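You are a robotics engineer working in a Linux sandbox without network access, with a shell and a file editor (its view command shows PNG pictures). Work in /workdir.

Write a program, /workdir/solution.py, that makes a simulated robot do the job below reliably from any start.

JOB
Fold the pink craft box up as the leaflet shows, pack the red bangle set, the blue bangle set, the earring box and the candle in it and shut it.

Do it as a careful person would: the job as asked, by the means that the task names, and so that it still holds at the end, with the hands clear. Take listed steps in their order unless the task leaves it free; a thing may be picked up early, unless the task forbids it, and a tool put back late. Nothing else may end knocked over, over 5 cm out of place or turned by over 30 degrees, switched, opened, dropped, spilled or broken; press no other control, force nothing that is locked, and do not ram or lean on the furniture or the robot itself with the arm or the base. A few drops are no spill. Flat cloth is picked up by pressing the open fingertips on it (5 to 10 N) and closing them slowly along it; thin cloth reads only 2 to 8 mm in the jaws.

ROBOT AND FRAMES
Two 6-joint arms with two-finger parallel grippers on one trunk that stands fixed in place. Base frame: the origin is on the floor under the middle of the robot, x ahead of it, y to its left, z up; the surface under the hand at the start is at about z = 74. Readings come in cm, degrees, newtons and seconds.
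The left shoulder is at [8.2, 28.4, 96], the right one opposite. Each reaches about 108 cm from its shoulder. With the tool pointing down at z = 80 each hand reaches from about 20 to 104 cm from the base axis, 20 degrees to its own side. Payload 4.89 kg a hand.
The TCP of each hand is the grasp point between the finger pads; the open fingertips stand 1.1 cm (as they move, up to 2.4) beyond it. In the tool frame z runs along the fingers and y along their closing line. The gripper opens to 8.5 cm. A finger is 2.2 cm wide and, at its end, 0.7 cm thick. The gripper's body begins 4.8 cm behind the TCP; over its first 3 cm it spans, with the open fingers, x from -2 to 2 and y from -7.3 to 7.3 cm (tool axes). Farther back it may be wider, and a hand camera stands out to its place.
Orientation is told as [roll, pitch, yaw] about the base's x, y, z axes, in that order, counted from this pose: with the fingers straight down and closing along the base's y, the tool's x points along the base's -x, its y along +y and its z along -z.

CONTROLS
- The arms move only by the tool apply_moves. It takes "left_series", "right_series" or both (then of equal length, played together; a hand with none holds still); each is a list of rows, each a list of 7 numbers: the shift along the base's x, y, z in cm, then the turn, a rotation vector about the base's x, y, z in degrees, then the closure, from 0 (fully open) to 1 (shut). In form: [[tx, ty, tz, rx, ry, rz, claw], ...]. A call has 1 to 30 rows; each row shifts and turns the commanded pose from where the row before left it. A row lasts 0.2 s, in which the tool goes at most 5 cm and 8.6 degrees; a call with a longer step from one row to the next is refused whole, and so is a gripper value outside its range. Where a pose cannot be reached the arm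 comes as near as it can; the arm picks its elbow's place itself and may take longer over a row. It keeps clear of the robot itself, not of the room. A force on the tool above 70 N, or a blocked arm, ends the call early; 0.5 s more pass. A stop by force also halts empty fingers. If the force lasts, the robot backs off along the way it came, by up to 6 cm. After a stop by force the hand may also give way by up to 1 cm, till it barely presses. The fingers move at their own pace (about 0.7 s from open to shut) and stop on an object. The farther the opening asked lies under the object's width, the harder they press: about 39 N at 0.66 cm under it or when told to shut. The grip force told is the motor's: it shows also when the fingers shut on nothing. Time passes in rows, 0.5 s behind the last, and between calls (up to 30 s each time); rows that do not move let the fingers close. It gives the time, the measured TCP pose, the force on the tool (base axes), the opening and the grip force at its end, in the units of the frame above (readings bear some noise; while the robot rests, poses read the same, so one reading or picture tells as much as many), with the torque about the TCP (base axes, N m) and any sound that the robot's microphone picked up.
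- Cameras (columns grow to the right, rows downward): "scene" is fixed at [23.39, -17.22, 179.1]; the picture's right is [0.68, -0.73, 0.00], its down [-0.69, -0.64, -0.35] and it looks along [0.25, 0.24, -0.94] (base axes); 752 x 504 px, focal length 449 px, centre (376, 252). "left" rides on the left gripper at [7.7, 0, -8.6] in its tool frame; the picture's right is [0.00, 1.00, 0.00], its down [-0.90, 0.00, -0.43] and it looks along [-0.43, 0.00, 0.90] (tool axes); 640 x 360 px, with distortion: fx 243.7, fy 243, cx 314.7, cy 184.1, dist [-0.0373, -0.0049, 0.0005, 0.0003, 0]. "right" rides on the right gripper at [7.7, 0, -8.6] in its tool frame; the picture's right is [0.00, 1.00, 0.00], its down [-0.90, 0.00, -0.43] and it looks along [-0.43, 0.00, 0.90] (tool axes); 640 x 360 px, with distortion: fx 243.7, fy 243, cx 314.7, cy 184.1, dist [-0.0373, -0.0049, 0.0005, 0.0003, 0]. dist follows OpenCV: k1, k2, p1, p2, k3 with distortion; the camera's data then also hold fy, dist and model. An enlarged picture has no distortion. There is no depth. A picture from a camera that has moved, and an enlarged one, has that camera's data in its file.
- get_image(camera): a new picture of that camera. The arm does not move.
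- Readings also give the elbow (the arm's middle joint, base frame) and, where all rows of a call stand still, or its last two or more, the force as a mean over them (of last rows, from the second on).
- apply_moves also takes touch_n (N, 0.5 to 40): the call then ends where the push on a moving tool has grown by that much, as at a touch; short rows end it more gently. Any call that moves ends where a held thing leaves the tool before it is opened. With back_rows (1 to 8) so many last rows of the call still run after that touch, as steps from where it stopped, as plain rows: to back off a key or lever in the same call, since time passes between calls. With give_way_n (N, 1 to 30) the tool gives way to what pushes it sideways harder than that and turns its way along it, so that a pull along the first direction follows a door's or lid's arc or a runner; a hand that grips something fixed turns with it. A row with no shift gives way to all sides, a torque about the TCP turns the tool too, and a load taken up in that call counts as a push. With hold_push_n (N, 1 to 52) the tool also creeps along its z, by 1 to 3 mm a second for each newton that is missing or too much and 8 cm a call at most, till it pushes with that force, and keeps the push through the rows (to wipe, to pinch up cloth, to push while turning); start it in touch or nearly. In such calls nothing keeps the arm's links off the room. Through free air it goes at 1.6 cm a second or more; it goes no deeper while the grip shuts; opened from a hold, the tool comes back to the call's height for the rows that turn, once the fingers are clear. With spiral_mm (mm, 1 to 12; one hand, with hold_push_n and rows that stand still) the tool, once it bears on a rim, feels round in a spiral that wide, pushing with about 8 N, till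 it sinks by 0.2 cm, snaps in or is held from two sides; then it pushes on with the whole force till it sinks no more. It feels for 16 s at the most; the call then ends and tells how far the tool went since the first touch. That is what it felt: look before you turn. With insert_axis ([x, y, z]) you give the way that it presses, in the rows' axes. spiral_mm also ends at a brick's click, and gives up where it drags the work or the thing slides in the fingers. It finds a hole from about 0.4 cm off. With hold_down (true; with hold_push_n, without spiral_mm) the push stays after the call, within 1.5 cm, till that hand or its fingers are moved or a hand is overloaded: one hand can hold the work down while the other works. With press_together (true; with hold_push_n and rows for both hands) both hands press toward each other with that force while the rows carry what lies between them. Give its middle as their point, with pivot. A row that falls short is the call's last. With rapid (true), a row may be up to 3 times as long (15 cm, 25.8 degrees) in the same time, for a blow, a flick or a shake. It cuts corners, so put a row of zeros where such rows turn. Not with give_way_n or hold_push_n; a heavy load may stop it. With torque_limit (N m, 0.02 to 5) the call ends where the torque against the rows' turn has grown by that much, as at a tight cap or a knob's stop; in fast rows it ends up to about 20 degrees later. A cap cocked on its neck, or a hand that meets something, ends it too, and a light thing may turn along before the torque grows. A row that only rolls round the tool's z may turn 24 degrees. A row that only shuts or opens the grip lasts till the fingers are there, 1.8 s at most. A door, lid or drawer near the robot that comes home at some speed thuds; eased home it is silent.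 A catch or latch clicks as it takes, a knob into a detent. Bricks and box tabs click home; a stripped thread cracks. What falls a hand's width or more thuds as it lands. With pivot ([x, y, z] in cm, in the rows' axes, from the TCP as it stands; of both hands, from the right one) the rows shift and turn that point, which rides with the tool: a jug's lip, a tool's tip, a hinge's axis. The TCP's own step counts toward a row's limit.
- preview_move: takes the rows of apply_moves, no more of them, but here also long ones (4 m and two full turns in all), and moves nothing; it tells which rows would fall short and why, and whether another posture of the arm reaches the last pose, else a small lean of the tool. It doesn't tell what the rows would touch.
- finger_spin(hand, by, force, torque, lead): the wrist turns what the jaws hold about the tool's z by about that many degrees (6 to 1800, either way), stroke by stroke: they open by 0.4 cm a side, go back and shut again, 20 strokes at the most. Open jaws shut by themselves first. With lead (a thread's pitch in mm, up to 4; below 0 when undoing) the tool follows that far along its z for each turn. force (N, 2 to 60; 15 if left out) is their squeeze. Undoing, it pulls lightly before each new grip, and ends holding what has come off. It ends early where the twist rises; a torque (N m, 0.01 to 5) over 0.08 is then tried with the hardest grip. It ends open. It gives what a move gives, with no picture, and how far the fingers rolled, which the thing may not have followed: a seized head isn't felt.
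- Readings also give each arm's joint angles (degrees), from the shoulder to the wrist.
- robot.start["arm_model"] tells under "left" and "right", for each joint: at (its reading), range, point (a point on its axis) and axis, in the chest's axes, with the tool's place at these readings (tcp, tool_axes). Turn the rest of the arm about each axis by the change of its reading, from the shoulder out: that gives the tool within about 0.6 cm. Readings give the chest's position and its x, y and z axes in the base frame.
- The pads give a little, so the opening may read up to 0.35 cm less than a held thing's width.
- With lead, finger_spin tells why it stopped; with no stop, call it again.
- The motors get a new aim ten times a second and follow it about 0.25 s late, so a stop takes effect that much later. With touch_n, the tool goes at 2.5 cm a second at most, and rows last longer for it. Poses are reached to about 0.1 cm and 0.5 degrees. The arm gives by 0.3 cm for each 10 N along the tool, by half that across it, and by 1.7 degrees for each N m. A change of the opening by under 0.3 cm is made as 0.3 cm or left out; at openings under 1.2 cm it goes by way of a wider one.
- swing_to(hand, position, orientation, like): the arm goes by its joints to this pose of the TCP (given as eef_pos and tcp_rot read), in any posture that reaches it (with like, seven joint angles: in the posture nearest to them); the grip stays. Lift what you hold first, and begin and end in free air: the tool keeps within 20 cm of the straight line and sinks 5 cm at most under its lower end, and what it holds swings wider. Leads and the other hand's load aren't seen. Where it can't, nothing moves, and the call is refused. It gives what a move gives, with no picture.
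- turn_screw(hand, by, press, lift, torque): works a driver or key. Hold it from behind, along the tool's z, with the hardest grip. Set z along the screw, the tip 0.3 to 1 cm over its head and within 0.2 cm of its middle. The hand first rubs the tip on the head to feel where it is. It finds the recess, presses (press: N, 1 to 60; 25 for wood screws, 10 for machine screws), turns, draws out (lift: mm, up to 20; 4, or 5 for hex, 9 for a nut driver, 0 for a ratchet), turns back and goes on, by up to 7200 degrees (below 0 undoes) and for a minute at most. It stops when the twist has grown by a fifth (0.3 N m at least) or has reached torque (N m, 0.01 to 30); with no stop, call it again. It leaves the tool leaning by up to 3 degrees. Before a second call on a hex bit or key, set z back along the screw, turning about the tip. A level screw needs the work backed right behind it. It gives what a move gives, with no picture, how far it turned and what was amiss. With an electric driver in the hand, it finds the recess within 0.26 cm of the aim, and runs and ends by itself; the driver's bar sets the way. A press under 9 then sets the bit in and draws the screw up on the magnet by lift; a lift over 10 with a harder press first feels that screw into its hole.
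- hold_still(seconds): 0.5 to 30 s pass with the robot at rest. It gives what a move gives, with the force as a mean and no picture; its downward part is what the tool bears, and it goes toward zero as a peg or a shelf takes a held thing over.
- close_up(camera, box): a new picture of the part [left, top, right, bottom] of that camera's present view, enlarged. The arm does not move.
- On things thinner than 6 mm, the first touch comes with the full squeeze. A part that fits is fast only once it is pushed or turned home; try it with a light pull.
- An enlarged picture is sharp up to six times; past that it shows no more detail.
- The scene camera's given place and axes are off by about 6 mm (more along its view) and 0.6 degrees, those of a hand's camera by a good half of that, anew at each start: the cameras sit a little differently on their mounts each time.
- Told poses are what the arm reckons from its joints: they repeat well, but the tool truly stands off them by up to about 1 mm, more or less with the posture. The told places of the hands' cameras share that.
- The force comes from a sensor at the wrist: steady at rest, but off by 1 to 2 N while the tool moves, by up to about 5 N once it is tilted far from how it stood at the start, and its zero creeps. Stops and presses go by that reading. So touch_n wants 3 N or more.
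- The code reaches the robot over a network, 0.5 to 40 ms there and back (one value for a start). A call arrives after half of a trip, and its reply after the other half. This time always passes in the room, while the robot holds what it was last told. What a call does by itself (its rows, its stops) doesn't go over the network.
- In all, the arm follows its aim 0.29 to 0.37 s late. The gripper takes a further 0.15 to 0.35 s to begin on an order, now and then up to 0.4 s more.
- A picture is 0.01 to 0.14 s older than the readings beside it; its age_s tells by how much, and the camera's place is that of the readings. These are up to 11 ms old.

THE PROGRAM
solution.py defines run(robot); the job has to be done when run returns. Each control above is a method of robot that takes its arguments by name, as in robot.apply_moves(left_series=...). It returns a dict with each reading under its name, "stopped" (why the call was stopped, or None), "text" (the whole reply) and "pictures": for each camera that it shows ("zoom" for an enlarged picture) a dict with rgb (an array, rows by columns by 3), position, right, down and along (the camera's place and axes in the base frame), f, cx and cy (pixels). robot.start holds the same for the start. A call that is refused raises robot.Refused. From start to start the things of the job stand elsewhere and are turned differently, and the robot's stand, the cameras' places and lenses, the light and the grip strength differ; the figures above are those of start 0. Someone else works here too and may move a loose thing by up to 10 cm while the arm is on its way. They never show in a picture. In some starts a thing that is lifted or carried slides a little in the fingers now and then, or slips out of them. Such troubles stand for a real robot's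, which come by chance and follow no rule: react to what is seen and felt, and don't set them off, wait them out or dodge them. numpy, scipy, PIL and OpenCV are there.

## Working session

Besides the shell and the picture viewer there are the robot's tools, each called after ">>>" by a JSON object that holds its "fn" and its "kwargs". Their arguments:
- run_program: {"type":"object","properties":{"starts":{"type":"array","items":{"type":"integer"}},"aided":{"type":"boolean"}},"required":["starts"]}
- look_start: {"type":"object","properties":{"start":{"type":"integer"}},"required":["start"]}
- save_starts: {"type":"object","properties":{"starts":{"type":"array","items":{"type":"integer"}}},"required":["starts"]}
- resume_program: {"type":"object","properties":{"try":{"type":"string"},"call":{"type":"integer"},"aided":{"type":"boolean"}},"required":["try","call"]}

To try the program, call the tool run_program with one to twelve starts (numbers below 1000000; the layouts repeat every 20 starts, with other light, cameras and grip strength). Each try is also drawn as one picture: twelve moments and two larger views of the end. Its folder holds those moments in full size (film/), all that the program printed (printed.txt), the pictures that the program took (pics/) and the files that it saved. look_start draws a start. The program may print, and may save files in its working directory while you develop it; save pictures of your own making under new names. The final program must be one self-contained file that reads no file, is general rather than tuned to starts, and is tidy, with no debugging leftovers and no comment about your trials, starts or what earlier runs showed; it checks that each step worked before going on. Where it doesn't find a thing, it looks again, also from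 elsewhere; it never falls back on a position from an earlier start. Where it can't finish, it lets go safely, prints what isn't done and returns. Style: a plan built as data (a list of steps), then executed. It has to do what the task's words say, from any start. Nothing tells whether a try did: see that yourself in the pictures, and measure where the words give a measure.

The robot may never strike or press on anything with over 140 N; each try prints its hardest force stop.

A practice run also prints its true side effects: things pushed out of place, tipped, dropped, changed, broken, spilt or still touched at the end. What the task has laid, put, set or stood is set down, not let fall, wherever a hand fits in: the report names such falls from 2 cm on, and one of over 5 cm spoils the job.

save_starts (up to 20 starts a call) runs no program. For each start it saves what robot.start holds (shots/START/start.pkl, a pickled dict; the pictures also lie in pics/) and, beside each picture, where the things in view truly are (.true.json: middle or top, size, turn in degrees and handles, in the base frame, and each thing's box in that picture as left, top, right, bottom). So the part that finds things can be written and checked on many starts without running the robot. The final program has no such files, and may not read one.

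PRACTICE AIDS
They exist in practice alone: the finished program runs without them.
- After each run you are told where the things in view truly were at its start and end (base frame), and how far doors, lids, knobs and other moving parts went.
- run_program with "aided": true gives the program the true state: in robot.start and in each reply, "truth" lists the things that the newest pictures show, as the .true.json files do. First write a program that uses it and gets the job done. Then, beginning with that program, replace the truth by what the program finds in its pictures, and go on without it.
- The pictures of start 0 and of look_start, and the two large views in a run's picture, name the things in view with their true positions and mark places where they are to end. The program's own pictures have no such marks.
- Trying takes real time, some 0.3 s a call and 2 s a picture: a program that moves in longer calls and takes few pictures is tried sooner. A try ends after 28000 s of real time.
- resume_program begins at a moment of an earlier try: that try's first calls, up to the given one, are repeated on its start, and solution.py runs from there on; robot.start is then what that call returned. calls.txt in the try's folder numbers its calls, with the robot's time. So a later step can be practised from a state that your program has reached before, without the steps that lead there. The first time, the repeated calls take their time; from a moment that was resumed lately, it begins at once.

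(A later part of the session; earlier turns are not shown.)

```bash
cd /workdir && cat src/h_fold.py
```

```text
# ----------------------------------------------------------------------------- folding
# One hand pins the card to the table. The other pries a panel up by its cut edge with the
# rubber of one finger, then folds it over with shut fingers. A crease springs back by about
# half, so each is folded far beyond the angle it is to keep.

ALONG_V, ALONG_U = (0, 180), (90, -90)
HOVER = 6.5
FRONT_CREASE, BACK_CREASE = vec(-7.17, 0, CARD / 2), vec(7.17, 0, CARD / 2)
ROLL_CREASE, INNER_LENGTH = vec(-12, 0, CARD / 2), 4.65
FRONT_WALL_AT, LID_LENGTH = -6.85, 13.29


def pin_options(spots, leans=(20, 30), bearings=steps(0, 315, 45)):
    """Shut fingers over any of the spots, leaning towards any of the bearings."""
    paths, costs = [], []
    for (rank, spot), lean, towards in product(enumerate(spots), leans, bearings):
        low = way((*spot, CARD + 0.35 + 1.2 * sin(lean)), lean * vec(cos(towards), sin(towards)))
        paths.append([raised(low, HOVER - 1), low])
        costs.append(0.4 * rank + lean / 30 + abs(sin(2 * towards)) / 3)
    return options(paths, ALONG_V + ALONG_U, costs)


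def pin(hand, push, give=1.5):
    """Hold the card down at the hand's chosen spot, where it may give by so much."""
    hand.go(hand.path[:2], 1.2)
    lowest = hand.tip()[2] - give
    for _ in range(3):
        hand.shift(0 * Z, still=5, hold_push_n=push, hold_down=True, insert_axis=[0, 0, -1])
        if hand.force()[2] > 0.75 * push or hand.tip()[2] < lowest:
            break
    if hand.force()[2] < 0.5 * push or hand.tip()[2] < lowest:
        raise Trouble("the card is not held down")


def pry_way(hinge, out, radius, angle):
    return way(arc(hinge, out, radius, angle), 4.5 * out, 6, 3 * out)


def pry_ways(hinge, out, length, top):
    low = pry_way(hinge * (1, 1, 0), out, length + 0.8, 0)
    return [raised(low, HOVER), low] + [pry_way(hinge, out, length, a) for a in steps(0, top, 30)]


def pry(hand, hinge, out, length, top, bite=0.0):
    """Press the outer finger on the panel's edge and swing it up by `top`, unless it is up already.

    With `bite` it presses harder on the way, so that of two creases side by side the nearer one folds.
    """
    hover, low = pry_ways(hinge, out, length, top)[:2]
    hand.go([hover, raised(low, 0.6)])
    free = hand.force()
    hand.go([raised(low, -0.5)], 0.15, touch_n=3)
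    felt = hand.tip(3 * out)[2]
    if felt > CARD:
        raise Trouble("the finger does not get down beside the card")
    hinge, radius = vec(*hinge[:2], felt - 0.03), length - 0.5
    if felt < -0.13:  # the table ends under the finger
        hinge[2] = -0.03
        hand.go([raised(low, 0.2), pry_way(hinge + 0.1 * Z, out, length + 0.2, 0)], 0.4)
    for _ in range(4):
        hand.go([pry_way(hinge, out, radius, 0)], 0.4, still=1)
        push = (hand.force() - free) @ out
        if push > 11:
            break
        radius -= (13 - push) / 20
    else:
        hand.go([low, hover], 1.0)
        return
    crept = (hand.tip(3 * out) - hinge) @ out - length
    hand.job.nudge_box(crept * out)
    hand.go([pry_way(hinge, out, radius - crept - bite * min(a / 30, 1), a) for a in steps(5, top, 5)]
            + [pry_way(hinge, out, length + 1.2, top - 10)], 0.6)


def fold_ways(hinge, out, length, top, lean):
    """Shut fingers come under a pried panel and fold it to `top`. Returns the ways there and back."""
    there = [arc(hinge, out, length + 1.5, 0) + 3.5 * Z, arc(hinge, out, length + 0.6, 0) + 0.35 * Z]
    for angle in steps(15, top, 7.5):
        point = arc(hinge, out, length, angle, 0.15) - 1.1 * min(1, angle / 30) * Z
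        there.append(point if angle < 90 else arc(hinge, out, length - 1.1, angle, 0.15))
    back = [arc(hinge, out, length - 1.1, angle, 0.15) for angle in steps(top, top / 2, 12)]
    back += [arc(hinge, out, length - 1.1, top / 2, 1.5) + height * Z for height in (0, 5)]
    return [[way(np.maximum(point, (-99, -99, 0.4)), lean * out, 0, -0.7 * out) for point in points]
            for points in (there, back)]


def clear_spot(job, hinges, out, length):
    """Of these points on a crease, the first at whose edge the gifts leave room for a finger.

    Where they leave none, the box is slid away from them if it has a side to be taken by.
    """
    def rooms():
        poses = job.box.poses([pry_ways(hinge, out, length, 0)[1] for hinge in hinges])
        poses[:, 5] += 90 * abs(out[0])
        return np.minimum(room(hand_balls(poses), job.gift_balls()), 1.0)

    if rooms().max() < 0.2 and job.box.angles["right side"] > 60:
        move_box(job, (rooms().max() - 1.5) * out, job.box.angles["floor"])
    return hinges[rooms().argmax()]


def crease(job, name, top, rests, shifts, pins, push):
    """Fold a flat panel so that it rests within the angles `rests`."""
    panel = PANELS[name]
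    out, across = panel.out, abs(np.cross(panel.out, Z))
    hinge = clear_spot(job, [panel.hinge + shift * across for shift in shifts], out, panel.length)
    spots = [(hinge - depth * out)[:2] for depth in pins]
    folds = [fold_ways(hinge, out, panel.length, top, lean) for lean in (15, 8)]
    paths = [pry_ways(hinge, out, panel.length, 60) + there[::2] + back[-2:] for there, back in folds]
    worker, holder = job.take_places(options(paths, ALONG_U if out[0] else ALONG_V, (0, 0.5)), pin_options(spots),
                                     states=[{name: 90}, {name: 135}, {name: top}])
    there, back = folds[worker.choice % len(folds)]
    pin(holder, push)
    if job.box.angles[name] < 40:
        pry(worker, hinge, out, panel.length, 60)
        job.box.angles[name] = 28.0
    worker.go(there[:1], still=2)
    worker.go(there[1:], 0.8, still=3)
    worker.go(back, 1.5)
    job.box.angles[name] = top * 0.54
    holder.rise(HOVER + 2)
    angle = job.look(name)[0]
    if not rests[0] <= angle <= rests[1]:
        raise Trouble(f"the {name} rests at {angle:.0f} degrees")


def fold_side(job, side):
    crease(job, side + " side", 145, (62, 100), (0, 2, -2, 3.5, -3.5), (11, 9.5, 12.5), 32)


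def fold_wing(job, side):
    lay_lid_down(job)
    crease(job, side + " wing", 175, (86, 110), (1.2, 0, 2.4, 3.4, -0.6), (10.7, 9.2, 12), 38)


def fold_flap(job):
    lay_lid_down(job)
    crease(job, "flap", 112, (42, 75), (0, 2, -2), (11.4, 9.5, 15), 34)


def ear_ways(end, side, wall, top, lean):
    """Shut fingers swing an ear in; `end` is -1 at the front and 1 at the back."""
    up, inward = vec(0, side * cos(wall), sin(wall)), vec(0, -side * sin(wall), cos(wall))
    hinge = vec(end * 6.85, side * 8.15, CARD / 2) + 1.3 * up

    def at(angle, away=0.0):
        along, behind = cos(angle) * end * U + sin(angle) * inward, sin(angle) * end * U - cos(angle) * inward
        thickness = 1.1 * abs(sin(angle)) + 0.75 * abs(cos(angle))
        return way(hinge + 4.3 * along + (0.15 + thickness + away) * behind, lean * side * V)

    beside = at(-8, 1 + 3 * sin(90 - wall - lean))
    back = [at(angle) for angle in steps(top, 70, 15)]
    return ([raised(beside, 6), beside] + [at(angle) for angle in steps(0, top, 10)] + 4 * [at(top)]
            + back + [raised(back[-1], 5.5)])


def fold_ears(job, side):
    """Fold a side's ears in; that drags the side outwards, so it is pushed upright again."""
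    s, wall = SIDE[side], side + " side"
    ears = {f"{side} front ear": (-1, 160), f"{side} back ear": (1, 168)}
    upright = [way((0, s * v, z), 15 * s * V) for v, z in ((12, 8), (12, 3.2), (8.85, 3.2), (11.5, 3.2), (11.5, 8))]
    leans = (90 - job.box.angles[wall]) * vec(1, 0.5, 0)
    paths = [[w for end, top in ears.values() for w in ear_ways(end, s, job.box.angles[wall], top, lean)[::4]]
             + upright[:3] for lean in leans]
    worker, holder = job.take_places(options(paths, ALONG_V, (0, 0.7, 1.4)), pin_options([(0, -s * 3), (0, -s * 4.5)]),
                                     states=[dict.fromkeys(ears, angle) for angle in (90, 130)])
    pin(holder, 34)
    for name, (end, top) in ears.items():
        if job.box.angles[name] < 76:
            ways = ear_ways(end, s, job.box.angles[wall], top, leans[worker.choice % len(leans)])
            worker.go(ways[:1], 3)
            worker.go(ways[1:], 1.5)
            job.box.angles[name] = top * 0.51
    worker.go(upright[:2], 3)
    worker.go(upright[2:], 1.0)
    holder.rise(HOVER + 2)
    if min(job.look(*ears)) < 72 or job.box.angles[wall] < 60:
        raise Trouble(f"the {side} ears do not stand square")


def move_box(job, by=0 * U, tip=0.0):
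    """Take the box by a side wall, slide it and rock it till its floor stands at `tip`."""
    first = job.box.angles["floor"]

    def on_wall(side, share):
        out, wall, floor = SIDE[side] * V, job.box.angles[side + " side"], first + (tip - first) * share
        point = arc(PANELS[side + " side"].hinge - BACK_CREASE, out, 2.5, wall) @ turn(floor * V).T
        return way(point + BACK_CREASE + share * by, (90 - wall) * out + (floor - (first + tip) / 2) * U, 2.6)

    paths = [[drawn_back(on_wall(side, 0), 5.5), on_wall(side, 0), raised(on_wall(side, 1), abs(tip - first) / 7)]
             for side in HANDS]
    hand, = job.take_places(options(paths, ALONG_V))
    side = HANDS[hand.choice % len(HANDS)]
    hand.go(hand.path[:2])
    if hand.grip(0) < 0.12:
        raise Trouble("the side is not between the fingers")
    hand.go([np.r_[on_wall(side, share)[:6], 0] for share in steps(0, 1, 0.125)], 0.8, still=1)
    hand.grip(2.6)
    hand.go([drawn_back(on_wall(side, 1), 5.5)])
    job.nudge_box(by)
    job.box.angles["floor"] = tip
    job.look(*["floor"] * (job.box.angles["back wall"] > 20))
    if abs(job.box.angles["floor"] - tip) > 10:
        raise Trouble("the box does not rest as it should")


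def free_front(job, ways):
    """Slide the box back where the robot's beam or shoulders leave no room for these ways of a hand."""
    def free(distance):
        poses = job.box.poses(vec(*ways) + distance * np.eye(7)[0])
        return min(job.clearances("left", poses, NOTHING)[:, 1].min(),
                   *(posture(hand, poses)["from_base"].min() - 1 for hand in HANDS))

    if free(0) < 0.3:
        move_box(job, next((distance for distance in steps(0.5, 12, 0.5) if free(distance) > 1), 12) * U)


def free_front_edge(job):
    free_front(job, [pry_way(ROLL_CREASE + v * V, -U, INNER_LENGTH + 1.2, 0) + 90 * np.eye(7)[5] for v in (2, -2)])


def free_back(job):
    """Draw the box forward, so that the hands have room between its flap and the leaflet."""
    def missing():
        flat = job.box.but({"floor": job.box.angles["back wall"]})
        reach = (flat.place(EDGE_POINTS)[:, :2] @ job.fence[:, :2].T).max(0)
        return 4 - ((job.fence[:, 2] - reach) / (job.fence[:, :2] @ job.box.axes[:2, 0])).min()

    if missing() > 1.2:
        move_box(job, -min(missing(), 12) * U, job.box.angles["floor"])
    if missing() > 1.2:
        raise Trouble("the box did not slide forward")


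def front_pins():
    return pin_options([(3, 0), (4.5, 0), (3, 2), (3, -2), (6, 0)], (22, 30, 38), steps(-90, 90, 30))


def raise_front(job):
    """Pry the inner wall up, take it and raise the front wall with it."""
    free_front_edge(job)
    hinge = clear_spot(job, [ROLL_CREASE + shift * V for shift in (0, 1.4, -1.4)], -U, INNER_LENGTH)
    aside = hinge[1] * V
    taking = [way(vec(-17.6, hinge[1], z), -4.5 * U, 6, -3 * U) for z in (3.5, 0.45)]
    for angle in steps(15, 87, 6):
        gap = np.interp(angle, (40, 87), (6, 1.6))
        point = arc(hinge, -U, INNER_LENGTH, angle, 0.15) - np.interp(angle, (55, 87), (1.6, 2.1)) * Z
        taking.append(way(np.maximum(point, (-99, -99, 0.45)), -np.interp(angle, (60, 87), (4.5, 0)) * U, gap, -gap / 2 * U))
    taking.append(np.r_[way(vec(-12.1, 0, 2.7) + aside)[:6], 1.6])
    carrying = []
    for angle in steps(0, 90, 6):
        inner, link = np.interp(angle, (60, 90), (90, 110)), np.interp(angle, (0, 60, 90), (65, 92, 115))
        crest = arc(arc(FRONT_CREASE + aside, -U, 4.55, angle), -U, 0.63, link)
        carrying.append(way(arc(crest, -U, 2.1, inner), (inner - 90) * U))
    works = options([pry_ways(hinge, -U, INNER_LENGTH, 60) + taking[::4] + carrying[::3]
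                     + [raised(carrying[9], 5)]], ALONG_U)
    worker, holder = job.take_places(works, front_pins())
    pin(holder, 34)
    pry(worker, hinge, -U, INNER_LENGTH, 78, bite=0.45)
    worker.go(taking, 1.5)
    if worker.grip(0) < 0.12:
        raise Trouble("the inner wall is not between the fingers")
    worker.go(carrying + carrying[:7:-2])
    worker.grip(3.8)
    worker.rise(5)
    job.box.angles.update({"front wall": 42.0, "wall top": 8.0, "inner wall": 26.0})
    holder.rise(HOVER + 2)
    if job.look("front wall")[0] < 28:
        raise Trouble("the front wall does not stand up")


def rolling_ways(v, slant, rim):
    """The far finger pushes the inner wall over and down while the near one backs the front wall.

    Returns the ways for rolling, closing in and squeezing, at `v` and leaning that way by `slant`;
    `rim` is where the inner wall's edge stands.
    """
    before = min(rim[0] - 1.2, -12)
    keys = vec((before, 11, -15, 5.2), (before, np.clip(rim[2] - 1.2, 4.5, 6.7), -20, 5.2), (-11, 6.7, -24, 5.2),
               (-8, 6.8, -32, 5.2), (-4.2, 6.7, -32, 5.2), (-3.7, 6, -28, 4), (-3.6, 5.2, -22, 3.9), (-3.7, 4, -12, 3.8))
    rolling = [way((u, v, z), (lean, slant), gap, (gap + PAD) / 2 * U) for u, z, lean, gap in keys]
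    closing = [way((-7.32 - 2.6 * max(sin(lean), 0), v, z), (lean, slant), gap, -gap / 2 * U)
               for z, lean, gap in ((2.6, -8, 3.2), (2, -4, 2.4), (2.1, 3, 2.3), (2.1, 8, 2.2))]
    squeezing = [np.r_[way((u, v, z), (lean, slant))[:6], 0.3]
                 for u, z, lean in ((-7.03, 2.1, 8), (FRONT_WALL_AT, 2, 0))]
    return rolling, closing, squeezing


def press_tabs(job, worker, presser, squeezing):
    """The pinch keeps the tabs over their slots and drags them down while the presser bears on the wall."""
    for _ in range(3):
        pin(presser, 46)
        for _ in range(4):
            if not job.rig.clicked():
                worker.shift(-0.4 * Z, 0.2, still=2)
        presser.rise(3)
        if job.rig.clicked():
            break
        worker.grip(1.5)
        worker.go([np.r_[squeezing[:6], 1.5], squeezing], still=5)


def inner_rim(job):
    """Where the inner wall's cut edge stands."""
    axes, shift = job.box.frames()["inner wall"]
    return job.box.from_base(axes @ vec(-16.7, 0, 0) + shift)


def roll_inner_wall(job):
    """Roll the inner wall down over the front ears and press till its tabs click into their slots.

    The second hand first holds the sides upright by the back ears, then presses on the wall.
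    """
    places = vec((3, 10), (-3, -10), (4, 0), (-4, 0))
    works = options([np.vstack(rolling_ways(*place, inner_rim(job))) for place in places], ALONG_U, (0, 0, 1, 1))
    leans = vec(8, 13, 18)
    holds = options([[way((6.9, 0, z), lean * U, OPEN) for z in (9.5, 4.7)] for lean in leans], ALONG_V, leans / 12)
    slants = [(s * v, lean * vec(cos(towards), s * sin(towards)), lean / 25 + cos(towards))
              for s, v, lean, towards in product((1, -1), (4.5, 6), (18, 25, 32), (90, 60, 30))]
    presses = options([[way((-6.6, v, z), lean) for z in (8, 5.8)] for v, lean, _ in slants],
                      ALONG_U + ALONG_V, [cost for _, _, cost in slants])
    try:
        worker, helper = job.take_places(works, holds, later=presses, both_touch=True)
    except NoRoom:
        move_box(job, 2.5 * U)
        worker, helper = job.take_places(works, holds, later=presses, both_touch=True)
    rolling, closing, squeezing = rolling_ways(*places[worker.choice % len(places)], inner_rim(job))
    pin(helper, 18, give=3)
    if inner_rim(job)[2] > 2:
        worker.go(rolling[:2])
        worker.go(rolling[2:5], 1.0, still=1)
        worker.go(rolling[5:], 0.35)
    else:
        worker.go([raised(closing[0], 8), raised(closing[0], 3)])
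    job.box.angles.update({"front wall": 90.0, "wall top": 70.0, "inner wall": 110.0})
    worker.go(closing, 0.3, still=2)
    worker.go(squeezing[:1], 0.3, still=5)
    worker.go(np.linspace(*squeezing, 5), still=2)
    if job.rig.measured(worker.name)[6] > 1.5:
        worker.go((rolling + closing)[::-1], 0.8)
        job.box.angles.update({"front wall": 42.0, "wall top": 50.0, "inner wall": 45.0})
        raise Trouble("the inner wall does not come down")
    helper.rise(HOVER + 1)
    helper = job.join(helper.name, presses)
    press_tabs(job, worker, helper, squeezing[1])
    helper.rise(4)
    worker.grip(2.5)
    worker.rise(8)


def lock_front(job):
    if not job.rig.clicked():
        roll_inner_wall(job)
    square = dict.fromkeys(["front wall", "wall top", "inner wall", *carried_by("left side")[:2],
                            *carried_by("right side")[:2]], 90.0)
    job.box.angles.update(square)
    if job.look("front wall")[0] < 80:
        job.rig.heard = ""
    if not job.rig.clicked():
        raise Trouble("the tabs did not click home")
    job.locked = square


def lid_frame(back, lid):
    """The lid's crease, the way the lid points and its outer normal."""
    along, normal = arc(0, U, 1, back + lid), arc(0, U, 0, back + lid, 1)
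    return arc(BACK_CREASE, U, 4.49, back), along, normal


def fold_back(job):
    """With the lid held down, roll the box onto its back wall. It springs half back and stays tipped."""
    def at(floor, away=0.0):
        return way(arc(BACK_CREASE, -U, 14.49 + away, floor, -2.15), np.interp(floor, (0, 90), (-5, -15)) * U, 6, -3 * U)

    free_back(job)
    first = job.box.angles["floor"]
    rolling = [at(floor, -0.55) for floor in steps(first, 92, 4)]
    returning = [at(floor, np.interp(floor, (40, 55, 90), (2, -0.2, -0.4))) for floor in steps(88, 40, 4)]
    returning.append(raised(returning[-1], 3))
    works = options([[raised(at(first, 1), 5), at(first, 1)] + rolling[::3] + returning[::4] + returning[-1:]], ALONG_U)
    worker, holder = job.take_places(works, pin_options([(19, 0), (21, 0), (17, 0)], (20, 30, 38)),
                                     states=[{"floor": a, "back wall": a} for a in (45, 90)])
    pin(holder, 36)
    worker.go([raised(at(first, 1), 5), at(first, 1)])
    worker.go(rolling[:1], 0.3, still=1)
    worker.go(rolling[1:], 1.0, still=3)
    worker.go(returning, 1.5)
    job.box.angles.update({"floor": 42.0, "back wall": 42.0})
    holder.rise(HOVER + 2)
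    job.look("floor")
    if job.box.angles["back wall"] < 32:
        raise Trouble("the back wall does not stay up")


def lay_lid_down(job):
    free_back(job)
    if job.box.angles["back wall"] - job.box.angles["floor"] > 12:
        move_box(job, tip=job.box.angles["back wall"])


def set_upright(job):
    if job.box.angles["floor"] > 10:
        move_box(job)
    job.locked["floor"] = 0.0


def pushing_way(back, lid, reach, lean, away=0.0):
    """The back of the shut fingers on the lid, `reach` from its crease; on its far edge while it slopes."""
    crease_at, along, normal = lid_frame(back, lid)
    point = crease_at + reach * along + (0.15 + away) * normal
    if back + lid < 85:
        point = crease_at + LID_LENGTH * along + (0.55 + away) * U - 2.3 * vec(sin(lean), 0, cos(lean))
    return way(point, lean * U, 0, -0.7 * U)


def pushing_ways(*keys):
    return [pushing_way(*key) for a, b in zip(keys, keys[1:]) for key in np.linspace(a, b, 7)[1:]]


def stopping_way(u, z):
    return way((u, 0, z), -20 * U, OPEN, 1.1 * U)


def tucking_way(lid, flap):
    crease_at, along, _ = lid_frame(90, lid)
    return stopping_way(*arc(crease_at + LID_LENGTH * along, U, 2, 90 + lid + flap, 0.15)[::2])


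def shut_lid(job):
    """One hand swings the lid over, pushing low down so that the back wall stands before the wings go in.

    The other hand stops the box and tucks the flap in.
    """
    first, upright = (min(job.box.angles["back wall"], 36), 0, 11, 15), (72, 22, 10.5, 30)
    behind = pushing_way(*first, 1.5)
    raising = [raised(behind, 7), behind] + pushing_ways(first, upright)
    swinging = pushing_ways(upright, (78, 18, 2.2, 32), (88, 40, 2.2, 28), (88, 55, 3.5, 28), (88, 70, 5.5, 28))
    closing = pushing_ways((88, 82.5, 5.5, 19.5), (88, 88, 5.5, 15), (88, 94, 5.5, 12))
    stopping = [stopping_way(-8.5, 9), stopping_way(-8.3, 3.6), stopping_way(-7.45, 3.6)]
    free_front(job, stopping + [stopping_way(-9.6, 4.6)])
    pusher, stopper = job.take_places(options([raising + swinging[::3] + closing[5::6]], ALONG_U),
                                      options([stopping + [tucking_way(70, 102)]], [0]), both_touch=True, card=NOTHING)
    stopper.go(stopping, 1.5)
    job.box.angles["lid"] = 35.0
    try:
        pusher.go(raising, 1.5)
        if pusher.go(swinging, 0.5, touch_n=32):
            raise Trouble("the wings catch on the box")
        stopper.go([stopping_way(-9.6, 4.6), stopping_way(-9.4, 8.4)] + [tucking_way(67, a) for a in (65, 80, 90, 102)], 0.6)
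        lids = (70, 73, 76, 78.5)
        job.rig.play({stopper.name: stopper.poses([tucking_way(lid, 102) for lid in lids]),
                      pusher.name: pusher.poses([pushing_way(88, lid + 4, 5.5, 98 - lid) for lid in lids])}, 0.4)
        stopper.go([stopping_way(-9, 5.6)] + stopping[1:], 0.6)
        pusher.go(closing, 0.3, still=2)
        job.box.angles.update({"back wall": 88.0, "lid": 93.0, "flap": 87.0})
    finally:
        pusher.go([pushing_way(88, 70, 5.5, 20), pushing_way(80, 35, 9, 25)] + raising[:0:-2] + raising[:1], 2.5)
    stopper.shift(-1.2 * U)
    stopper.rise(10)
    job.look("lid")
    if job.box.angles["back wall"] + job.box.angles["lid"] < 176:
        raise Trouble("the lid does not stay shut")
```

```bash
cd /workdir && cat src/c_arm.py src/f_move.py src/g_job.py
```

```text
# ----------------------------------------------------------------------------- the arms
# A hand's pose is [x, y, z, lean x, lean y, yaw, gap]: the TCP, the way and amount that the
# gripper's body leans, its yaw (0: camera towards -x, closing along y) and its opening.

OPEN = 8.52
PAD, PAD_WIDTH = 0.7, 2.2
SHOULDER = vec(6, 42, 96)
UPPER_ARM, FOREARM, ARM_OFFSET, WRIST_LINK, WRIST_TO_TCP = 42.5, 39.2, 13.4, 10.0, 24.2
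SHOULDER_BASE, BASE_RADIUS = vec(3, 45.4, 94.6), 19.8
ROLL_LIMIT = 162


def tip_length(gap):
    """How far the fingertips stand beyond the TCP."""
    return np.sqrt(5.75 ** 2 - (gap / 2 - 0.57) ** 2) - 3.36


def tilt(lean):
    lean = np.asarray(lean, float)
    return turn(np.stack([-lean[..., 1], lean[..., 0], 0 * lean[..., 0]], -1))


def tool_axes(pose):
    return tilt(pose[..., 3:5]) @ turn(pose[..., 5:6] * Z) * vec(-1, 1, -1)


def way(at, lean=(0, 0), gap=0.0, off=(0, 0), yaw=0.0):
    """The pose that brings the point `off` from the middle of the fingertips to `at`."""
    tcp = np.asarray(at, float) + tilt(lean[:2]) @ vec(-off[0], -off[1], tip_length(gap))
    return vec(*tcp, lean[0], lean[1], yaw, gap)


def posture(hand, poses):
    """Joint places of an arm for the poses, and by how much it is within its range."""
    side, axes = SIDE[hand], tool_axes(poses)
    down = axes[:, :, 2]
    shoulder = SHOULDER * vec(1, side, 1)
    wrist = poses[:, :3] - WRIST_TO_TCP * down
    rel = wrist - shoulder
    swing = np.degrees(np.arctan2(rel[:, 1], rel[:, 0])
                       + side * np.arcsin(np.clip(ARM_OFFSET / norm(rel[:, :2]), 0, 1)))
    ahead = np.stack([cos(swing), sin(swing), 0 * swing], 1)
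    inward = side * np.cross(ahead, Z)
    link = side * unit(np.cross(inward, down))
    knee = wrist - WRIST_LINK * link
    end = knee - ARM_OFFSET * inward - shoulder
    span = norm(end)
    rise = np.arctan2(end[:, 2], (end * ahead).sum(1)) + np.arccos(np.clip(
        (UPPER_ARM ** 2 + span ** 2 - FOREARM ** 2) / (2 * UPPER_ARM * span), -1, 1))
    elbow = shoulder + UPPER_ARM * (np.cos(rise)[:, None] * ahead + np.sin(rise)[:, None] * Z)
    across = axes[:, :, 0]
    roll = np.degrees(np.arctan2((np.cross(link, across) * down).sum(1), -(link * across).sum(1)))
    roll = poses[:, 5] - swing + wrap(roll - poses[:, 5] + swing)
    from_base = norm(end + shoulder - 2 * inward - SHOULDER_BASE * vec(1, side, 1)) - BASE_RADIUS
    spare = np.min([UPPER_ARM + FOREARM - 1 - span, (ROLL_LIMIT - abs(roll)) / 3, from_base], 0)
    return dict(shoulder=shoulder + 0 * wrist, elbow=elbow, end=end + shoulder, knee=knee, wrist=wrist,
                inward=inward, link=link, axes=axes, swing=swing, from_base=from_base, spare=spare)


def hand_balls(poses):
    """Balls (x, y, z, radius) that cover the gripper; the first four are the finger pads."""
    half, tip = poses[:, 6] / 2, tip_length(poses[:, 6])
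    balls = [(0, s * (half + out), tip - back, r)
             for out, back, r in ((0.35, 0.8, 1.0), (0.5, 2.7, 1.2)) for s in (1, -1)]
    for s in (1, -1):
        balls += [(0, s * (half + 1.5), tip - 5.0, 1.7), (0, s * (0.6 * half + 3.0), tip - 7.2, 1.9),
                  (0, s * (0.25 * half + 4.4), tip - 9.3, 2.0), (0, s * (0.5 * half + 0.5), tip - 7.0, 2.0)]
    balls += [(0, 0, -7.5, 3.4), (0, 0, -10.5, 4.2), (0, 0, -14, 4.2), (0, 0, -17.5, 4.2),
              (8.2, 0, -9.6, 2.9), (5.5, 0, -12, 2.2), (-4.2, 0, -11.5, 2.7)]
    local = np.stack([np.stack(np.broadcast_arrays(*ball, half)[:4], 1) for ball in balls], 1)
    local[..., :3] = poses[:, None, :3] + local[..., :3] @ tool_axes(poses).transpose(0, 2, 1)
    return local


def arm_balls(hand, poses):
    """Balls that cover the gripper and the arm."""
    p = posture(hand, poses)
    inward, down = p["inward"], p["axes"][:, :, 2]
    tubes = [(p["wrist"] + 3 * down, p["wrist"] - 3 * down, 4.4, 3),
             (p["knee"] + 5 * p["link"], p["knee"] - 3 * p["link"], 4.4, 3),
             (p["end"] + 8 * inward, p["end"] - 2 * inward, 4.4, 4),
             (p["end"], p["elbow"], 4.9, 10),
             (p["elbow"] + 16 * inward, p["elbow"] + 2 * inward, 6.5, 4),
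             (p["elbow"] + 13.8 * inward, p["shoulder"] + 13.8 * inward, 6.3, 9)]
    balls = [np.c_[a + (b - a) * t, np.full(len(poses), r)] for a, b, r, n in tubes for t in np.linspace(0, 1, n)]
    return np.concatenate([hand_balls(poses), np.stack(balls, 1)], 1)


def room(balls, others):
    """For each set of balls, its least distance from the other balls."""
    a, b = balls.reshape(-1, 4).astype(np.float32), others.reshape(-1, 4).astype(np.float32)
    square = (a[:, :3] ** 2).sum(1)[:, None] + (b[:, :3] ** 2).sum(1) - 2 * a[:, :3] @ b[:, :3].T
    distance = (np.sqrt(np.maximum(square, 0)) - b[:, 3]).min(1, initial=99) - a[:, 3]
    return distance.reshape(len(balls), -1).min(1)


# ----------------------------------------------------------------------------- moving

FAST = 4.5


class Rig:
    """The robot's two hands, moved by poses in the base frame."""

    def __init__(self, robot):
        self.robot, self.reading, self.heard, self.carrier = robot, dict(robot.start), "", None
        self.pose = {hand: vec(0, 0, 0, 0, 0, 0, self.reading[hand + "_gripper_width"]) for hand in HANDS}
        self.mounts = {camera: np.zeros(6) for camera in (*HANDS, "scene")}
        for hand in HANDS:
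            self.sync(hand)

    def measured(self, hand):
        axes = Rotation.from_euler("xyz", self.reading[hand + "_tcp_rot"], degrees=True).as_matrix()
        lean = np.degrees(axes[:2, 2] / np.sinc(np.arccos(min(axes[2, 2], 1)) / np.pi))
        spin = tilt(lean).T @ axes
        pose = vec(*self.reading[hand + "_eef_pos"], *lean, np.degrees(np.arctan2(spin[1, 0], spin[0, 0])),
                   self.reading[hand + "_gripper_width"])
        pose[5] = self.pose[hand][5] + wrap(pose[5] - self.pose[hand][5])
        return pose

    def sync(self, hand):
        """Go on from where the hand truly is."""
        self.pose[hand] = np.r_[self.measured(hand)[:6], self.pose[hand][6]]

    def clicked(self):
        """Whether both tabs have been heard going home."""
        return self.heard.count("click") > 1

    def balls(self, hand):
        return arm_balls(hand, self.measured(hand)[None])[0]

    def view(self, camera, picture=None):
        picture = picture or self.robot.get_image(camera=camera)["pictures"][camera]
        return View(camera, picture, self.mounts[camera], np.vstack([self.balls(hand) for hand in HANDS]))

    def track(self, paths, speed, still=0):
        """The poses, row by row, that take the hands through their paths side by side."""
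        chains = {hand: np.vstack([self.pose[hand], path]) for hand, path in paths.items()}
        legs = np.array([np.diff(chain, axis=0) for chain in chains.values()])
        turning = np.hypot(1.05 * norm(legs[..., 3:5]), legs[..., 5])
        counts = np.ceil(np.maximum(norm(legs[..., :3]) / speed, turning / 7.5).max(0) + 1e-9).astype(int)
        times = np.concatenate([[0]] + [k + np.arange(1, n + 1) / n for k, n in enumerate(counts)]
                               + [[len(counts)] * still])
        return {hand: np.stack([np.interp(times, np.arange(len(chain)), c) for c in chain.T], 1)
                for hand, chain in chains.items()}

    @staticmethod
    def rows(track):
        axes = tool_axes(track)
        turns = Rotation.from_matrix(axes[1:] @ axes[:-1].transpose(0, 2, 1)).as_rotvec(degrees=True)
        return np.c_[np.diff(track[:, :3], axis=0), turns, np.clip(1 - track[1:, 6] / OPEN, 0, 1)].round(5).tolist()

    def play(self, paths, speed=FAST, still=0, **options):
        """Move the hands, `speed` cm a row at most. Returns whether a touch ended the move."""
        tracks = self.track(paths, speed, still)
        for first in range(0, len(next(iter(tracks.values()))) - 1, 30):
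            parts = {hand: track[first:first + 31] for hand, track in tracks.items()}
            reply = self.robot.apply_moves(**{h + "_series": self.rows(part) for h, part in parts.items()}, **options)
            self.reading = {**self.reading, **reply}
            self.heard += "".join(line for line in reply["text"].splitlines() if "heard" in line)
            short = "".join(line for line in reply["text"].splitlines() if "out of reach" in line)
            stop = reply["stopped"] or short
            row = int((re.findall(r"row (\d+)", stop) or [30])[0])
            for hand, part in parts.items():
                self.pose[hand] = part[:row + 1][-1].copy()
                if stop:
                    self.sync(hand)
            if "as was asked" in stop:
                return True
            if "left the tool" in stop and not self.carrier:
                rest = {hand: track[min(first + row, len(track) - 1):] for hand, track in tracks.items()}
                return self.play(rest, speed, **options)
            if stop:
                raise (OutOfReach if stop == short else Trouble)(stop.split(";")[0])
        return False


class Hand:
    """One hand at work: it keeps its chosen path's yaw and is moved by ways in the box frame."""

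    def __init__(self, job, name, path, choice):
        self.job, self.rig, self.name, self.choice = job, job.rig, name, choice
        self.yaw, self.path = path[0, 5], path - path[0, 5] * np.eye(7)[5]

    def poses(self, ways):
        poses = self.job.box.poses(ways)
        now = self.rig.pose[self.name][5]
        poses[:, 5] = now + wrap(poses[:, 5] + self.yaw - now)
        return poses

    def go(self, ways, speed=2.0, still=0, **options):
        return self.rig.play({self.name: self.poses(ways)}, speed, still, **options)

    def shift(self, by, speed=2.0, still=0, **options):
        goal = self.rig.pose[self.name] + np.r_[self.job.box.axes @ by, 0, 0, 0, 0]
        return self.rig.play({self.name: [goal]}, speed, still, **options)

    def grip(self, gap):
        """Set the opening; returns the opening that came about."""
        self.rig.play({self.name: [np.r_[self.rig.pose[self.name][:6], gap]]}, still=2)
        return self.rig.measured(self.name)[6]

    def rise(self, by):
        with suppress(OutOfReach):
            self.shift(by * Z, 2.5)
        self.rig.sync(self.name)

    def force(self):
        return vec(*self.rig.reading[self.name + "_force"]) @ self.job.box.axes

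    def tip(self, off=0 * U):
        """Where the point `off` from the middle of the fingertips truly is."""
        pose, box = self.rig.measured(self.name), self.job.box
        return box.from_base(pose[:3] + tilt(pose[3:5]) @ (box.axes @ off - tip_length(pose[6]) * Z))


# ----------------------------------------------------------------------------- planning

LEAFLET_SLOPE, LEAFLET_HEIGHT = 0.72, 28.0
BEAM_FRONT, BEAM_TOP = 16.5, 80.0
FINGER_BALLS = 12
PARK = {hand: vec(42, 33 * side, 96, 0, 0, 0, OPEN) for hand, side in SIDE.items()}
# Room that a hand likes to have: to its joint limits, the robot's beam, the leaflet, the
# gifts, the box and the other arm.
COMFORT = vec(4, 1, 2, 1.5, 1.5, 1.9)
ARM_GAP = 1.2
LIKENESS = vec(4, 4, 4, 12, 12, 35)
NOTHING = np.zeros((0, 4))

# Ways of doing one thing: for each, a path of poses in the box frame and what it costs.
Options = namedtuple("Options", "paths costs")
Fit = namedtuple("Fit", "score share box")


def options(paths, yaws, costs=None):
    """Each path with each yaw; long paths are thinned out."""
    paths = np.array(paths, float)
    paths = paths[:, np.linspace(0, paths.shape[1] - 1, min(paths.shape[1], 20)).round().astype(int)]
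    return Options(np.vstack([paths + yaw * np.eye(7)[5] for yaw in yaws]),
                   np.tile(np.zeros(len(paths)) if costs is None else costs, len(yaws)))


def raised(pose, by):
    return pose + by * np.eye(7)[2]


def drawn_back(pose, by):
    """The pose moved back along the fingers."""
    return pose + np.r_[by * tilt(pose[3:5])[:, 2], 0, 0, 0, 0]


def strain(clearances, comfort):
    """The cost of tight room; no room costs without end."""
    return np.where(clearances < 0, np.inf, 3 * (np.maximum(comfort - clearances, 0) / comfort) ** 2)


class Job:
    """What is known of the scene, and moves that keep clear of it."""

    def __init__(self, robot):
        self.rig = Rig(robot)
        self.box = Box(48, 0, 0, TABLE_GUESS)
        self.fence = np.zeros((0, 3))
        self.gifts, self.locked, self.taken_from = {}, {}, None
        self.chosen, self.shunned = [], []

    def set_fence(self):
        """The leaflet's stand leans back from somewhere behind all that lies on the table."""
        if not len(self.fence):
            self.fence = vec(*[(cos(a), sin(a), -999) for a in self.box.heading + steps(-40, 40, 20)])
        seen = np.vstack([self.box.place(EDGE_POINTS), self.gift_balls()[:, :3]])[:, :2]
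        self.fence[:, 2] = np.maximum(self.fence[:, 2], (seen @ self.fence[:, :2].T).max(0) + 0.5)

    def nudge_box(self, by):
        self.box = self.box.but(shift=(*(self.box.axes @ by)[:2], 0, 0))

    def gift_balls(self):
        return np.vstack([gift.balls() for gift in self.gifts.values()] + [NOTHING])

    def clearances(self, hand, poses, card, touching=False):
        """For each pose, the room to the joint limits, the beam, the leaflet, the gifts and `card`."""
        balls = hand_balls(poses)
        if self.rig.carrier == hand:
            load = poses[:, None, :3] + vec((1.9, 0, 1.7), (-1.9, 0, 1.7)) @ tool_axes(poses).transpose(0, 2, 1)
            balls = np.hstack([balls, np.concatenate([load, np.ones((len(poses), 2, 1))], 2)])
        x, z, radius = balls[..., 0], balls[..., 2], balls[..., 3]
        height = z - self.box.table
        beam = np.hypot(np.maximum(x - BEAM_FRONT, 0), np.maximum(z - BEAM_TOP, 0)) - radius
        beam[:, :FINGER_BALLS] -= 1.5
        slant = (self.fence[:, 2] - balls[..., :2] @ self.fence[:, :2].T).min(-1, initial=99) + LEAFLET_SLOPE * height
        leaflet = np.maximum(slant / np.hypot(1, LEAFLET_SLOPE), height - LEAFLET_HEIGHT) - radius + 2
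        return np.stack([posture(hand, poses)["spare"], beam.min(1), leaflet.min(1), room(balls, self.gift_balls()) + 0.5,
                         room(balls[:, FINGER_BALLS * touching:], card) + 0.3], 1)

    def rate(self, hand, choices, card, touching):
        """The options' paths for this hand in the base frame, and their whole costs. Ways that failed cost more."""
        paths = self.box.poses(choices.paths).reshape(choices.paths.shape)
        roll = paths[:, 0, 5] - posture(hand, paths[:, 0])["swing"]
        paths[..., 5] += (wrap(roll) - roll)[:, None]
        least = self.clearances(hand, paths.reshape(-1, 7), card, touching).reshape(len(paths), -1, 5).min(1)
        travel = paths[:, 0] - self.rig.pose[hand]
        across = np.maximum(-SIDE[hand] * paths[:, 0, 1], 0)
        costs = (choices.costs + strain(least, COMFORT[:5]).sum(1) + abs(wrap(roll)) / 300 + (across / 12) ** 2
                 + np.maximum(norm(travel[:, :3]) / 4.5, abs(travel[:, 5]) / 7.5) / 40)
        for its_hand, pose, _ in self.shunned:
            costs += (its_hand == hand) * np.exp(-norm(wrap(paths[:, 0, :6] - pose[:6]) / LIKENESS) ** 2)
        return paths, costs

    def rate_beside(self, hand, choices, card, touching):
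        """Like `rate`, but the costs come from a function of the other arm's balls."""
        paths, costs = self.rate(hand, choices, card, touching)
        balls = arm_balls(hand, paths.reshape(-1, 7)).reshape(len(paths), -1, 4)

        def costs_beside(others, limit=np.inf):
            apart, some = np.full(len(paths), -1.0), costs < limit
            if some.any():
                apart[some] = room(balls[some], others) - ARM_GAP
            return costs + 2 * strain(apart, COMFORT[5])
        return paths, costs_beside

    def choose(self, works, helps=None, later=None, states=(), hands=HANDS, both_touch=False, gripping=False, card=None):
        """Share a task out between the hands, with the box as it is and in the other `states`.

        The helping hand must also have room for one of the options `later` once the work is done.
        Returns (hand, first pose, option's number) for the working hand, then for the helping one.
        """
        card = self.box.balls() if card is None else card
        swept = card if both_touch else np.vstack([card] + [self.box.but(state).balls() for state in states])
        best, plan = np.inf, None
        for hand in hands:
            paths, costs = self.rate(hand, works, card, not gripping)
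            its_paths, its_costs = self.rate_beside(OTHER[hand], helps, swept, both_touch) if helps else (None, None)
            later_costs = self.rate_beside(OTHER[hand], later, card, True)[1] if later else None
            for k in np.argsort(costs):
                total, shares, balls = costs[k], [(hand, paths[k, 0], k)], arm_balls(hand, paths[k])
                if helps:
                    totals = its_costs(balls, best - total if total < best else 0)
                    total += totals.min()
                    shares.append((OTHER[hand], its_paths[totals.argmin(), 0], totals.argmin()))
                if later and total < best:
                    total += later_costs(balls[-1]).min()
                if total < best:
                    best, plan = total, shares
        if plan is None:
            raise NoRoom("there is no room for the hands")
        self.chosen = plan
        return plan

    def route(self, hand, goal):
        """A way through free air from where the hand is to the pose `goal`, or None."""
        start, card, others = self.rig.pose[hand], self.box.balls(), self.rig.balls(OTHER[hand])

        def measure(poses):
            return np.c_[self.clearances(hand, poses, card), room(arm_balls(hand, poses), others) - ARM_GAP]

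        def moved(pose, height, aside):
            return pose + vec(0, aside * SIDE[hand], max(0, self.box.table + height - pose[2]), 0, 0, 0, 0)

        first, last = measure(vec(start, goal))
        if last[5] < 0:
            return None
        wanted = np.minimum(np.minimum(first, last) - 0.4, (1, 0.5, 2, 2, 0.5 if self.rig.carrier else 1.8, 1.5))
        wanted[3:5] = np.maximum(wanted[3:5], 0.5)
        detours = sorted(product((0, 10, 15, 24, 33), (0, 8, 18, 30)),
                         key=lambda d: d[0] * (9 if self.rig.carrier else 1) + 1.5 * d[1])
        best = -0.8, None
        for height, aside in detours:
            path = [moved(start, height, 0), moved(start, height, aside),
                    moved(goal, height, aside), moved(goal, height, 0), goal]
            path = [p for p, after in zip(path, path[1:]) if (p != after).any() and (p != start).any()] + [goal]
            poses = self.rig.track({hand: path}, 2.5)[hand]
            rooms = measure(poses)
            for end in (start, goal):
                rooms[norm(np.delete(poses - end, 2, 1)) < 0.5, 3:5] = np.inf
            margin = (rooms - wanted).min()
            if rooms[:, 5].min() < min(first[5], 0) - 0.1:
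                continue
            if margin >= 0:
                return path
            best = max(best, (margin, path), key=lambda b: b[0])
        return best[1]

    def fly(self, hand, goal, make_way=True):
        """Bring a hand to a pose in free air and let it come to rest."""
        for attempt in range(3):
            path = None if make_way and attempt == 2 else self.route(hand, goal)
            for aside in (0, 10, 20) * make_way:
                if path is None:
                    self.park(OTHER[hand], aside)
                    path = self.route(hand, goal)
            if path is None:
                raise Trouble(f"no free way for the {hand} hand")
            with suppress(OutOfReach):
                self.rig.play({hand: path}, 3.0 if self.rig.carrier else FAST, still=1)
            self.rig.sync(hand)
            if norm(self.rig.pose[hand][:3] - goal[:3]) < 0.6 and abs(self.rig.pose[hand] - goal)[3:6].max() < 3:
                return
        raise Trouble(f"the {hand} hand does not get to its place")

    def park(self, hand, aside=0):
        yaw, gap = self.rig.pose[hand][5:]
        place = PARK[hand][:3] + aside * SIDE[hand] * V
        self.fly(hand, np.r_[place, 0, 0, np.clip(yaw, -100, 100), gap], make_way=False)

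    def arrive(self, plan):
        """Bring the hands to their first poses, the one that is in the other's way first."""
        order = list(plan)
        if len(order) > 1 and self.route(*order[0][:2]) is None:
            order.reverse()
        for hand, pose, _ in order + order[:-1]:
            if norm(self.rig.pose[hand] - pose) > 3 or abs(self.rig.pose[hand] - pose)[[0, 1, 2, 6]].max() > 0.7:
                self.fly(hand, pose)

    def take_places(self, works, helps=None, **conditions):
        """Bring the hands over their places and look; begin anew where the box has been moved.

        Returns the hands, each with its option's number in `choice`.
        """
        for _ in range(3):
            plan, before = self.choose(works, helps, **conditions), self.box
            self.arrive(plan)
            self.look()
            if norm(self.box.origin - before.origin) < 1.2 and abs(self.box.heading - before.heading) < 4:
                return [Hand(self, hand, choices.paths[k], k) for (hand, _, k), choices in zip(plan, (works, helps))]
        raise Trouble("the box does not stay in one place")

    def join(self, hand, choices):
        """Bring a hand to the best of its options beside the other one, which stays where it is."""
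        paths, costs_beside = self.rate_beside(hand, choices, self.box.balls(), True)
        costs = costs_beside(self.rig.balls(OTHER[hand]))
        for k in np.argsort(costs)[:np.isfinite(costs).sum()]:
            if self.route(hand, paths[k, 0]):
                self.fly(hand, paths[k, 0], make_way=False)
                return Hand(self, hand, choices.paths[k], k)
        raise Trouble(f"there is no room for the {hand} hand")

    def views(self, cameras=HANDS):
        views = [self.rig.view(camera) for camera in cameras]
        for view in views:
            view.balance_on_table(self.box)
        return views

    def look(self, *creases):
        """Bring the box's place and folds up to date; `creases` may stand at any angle."""
        def fitted(box):
            loose = [name for name in PANELS if name in creases or box.angles[name] and name not in self.locked]
            box, shares, counts = fit_box(box, views, loose)
            expected = max((counts / np.maximum(shares, 0.01)).sum(), 80)
            return Fit(3 * counts.sum() - expected, counts.sum() / expected, box)

        def refolded(box):
            fit = fitted(box)
            for name in creases:
                box = fit.box.but(scan_crease(fit.box, views, name))
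                if norm(box.place(EDGE_POINTS) - fit.box.place(EDGE_POINTS)).max() > 1.2:
                    fit = max(fit, fitted(box), key=lambda fit: fit.score)
            return fit

        views = self.views()
        fit = refolded(self.box.but(self.locked))
        if fit.share < 0.6:
            all_views = views + self.views(["scene"])
            for floor in {0.0, self.locked.get("floor", self.box.angles["back wall"])}:
                moved = search(self.box.but({**self.locked, "floor": floor}), all_views, 16, 30)
                fit = max(fit, refolded(moved), key=lambda fit: fit.score)
        if fit.share < 0.4:
            raise Trouble("the box is not seen where it should be")
        self.box = fit.box
        return [self.box.angles[name] for name in creases]
```

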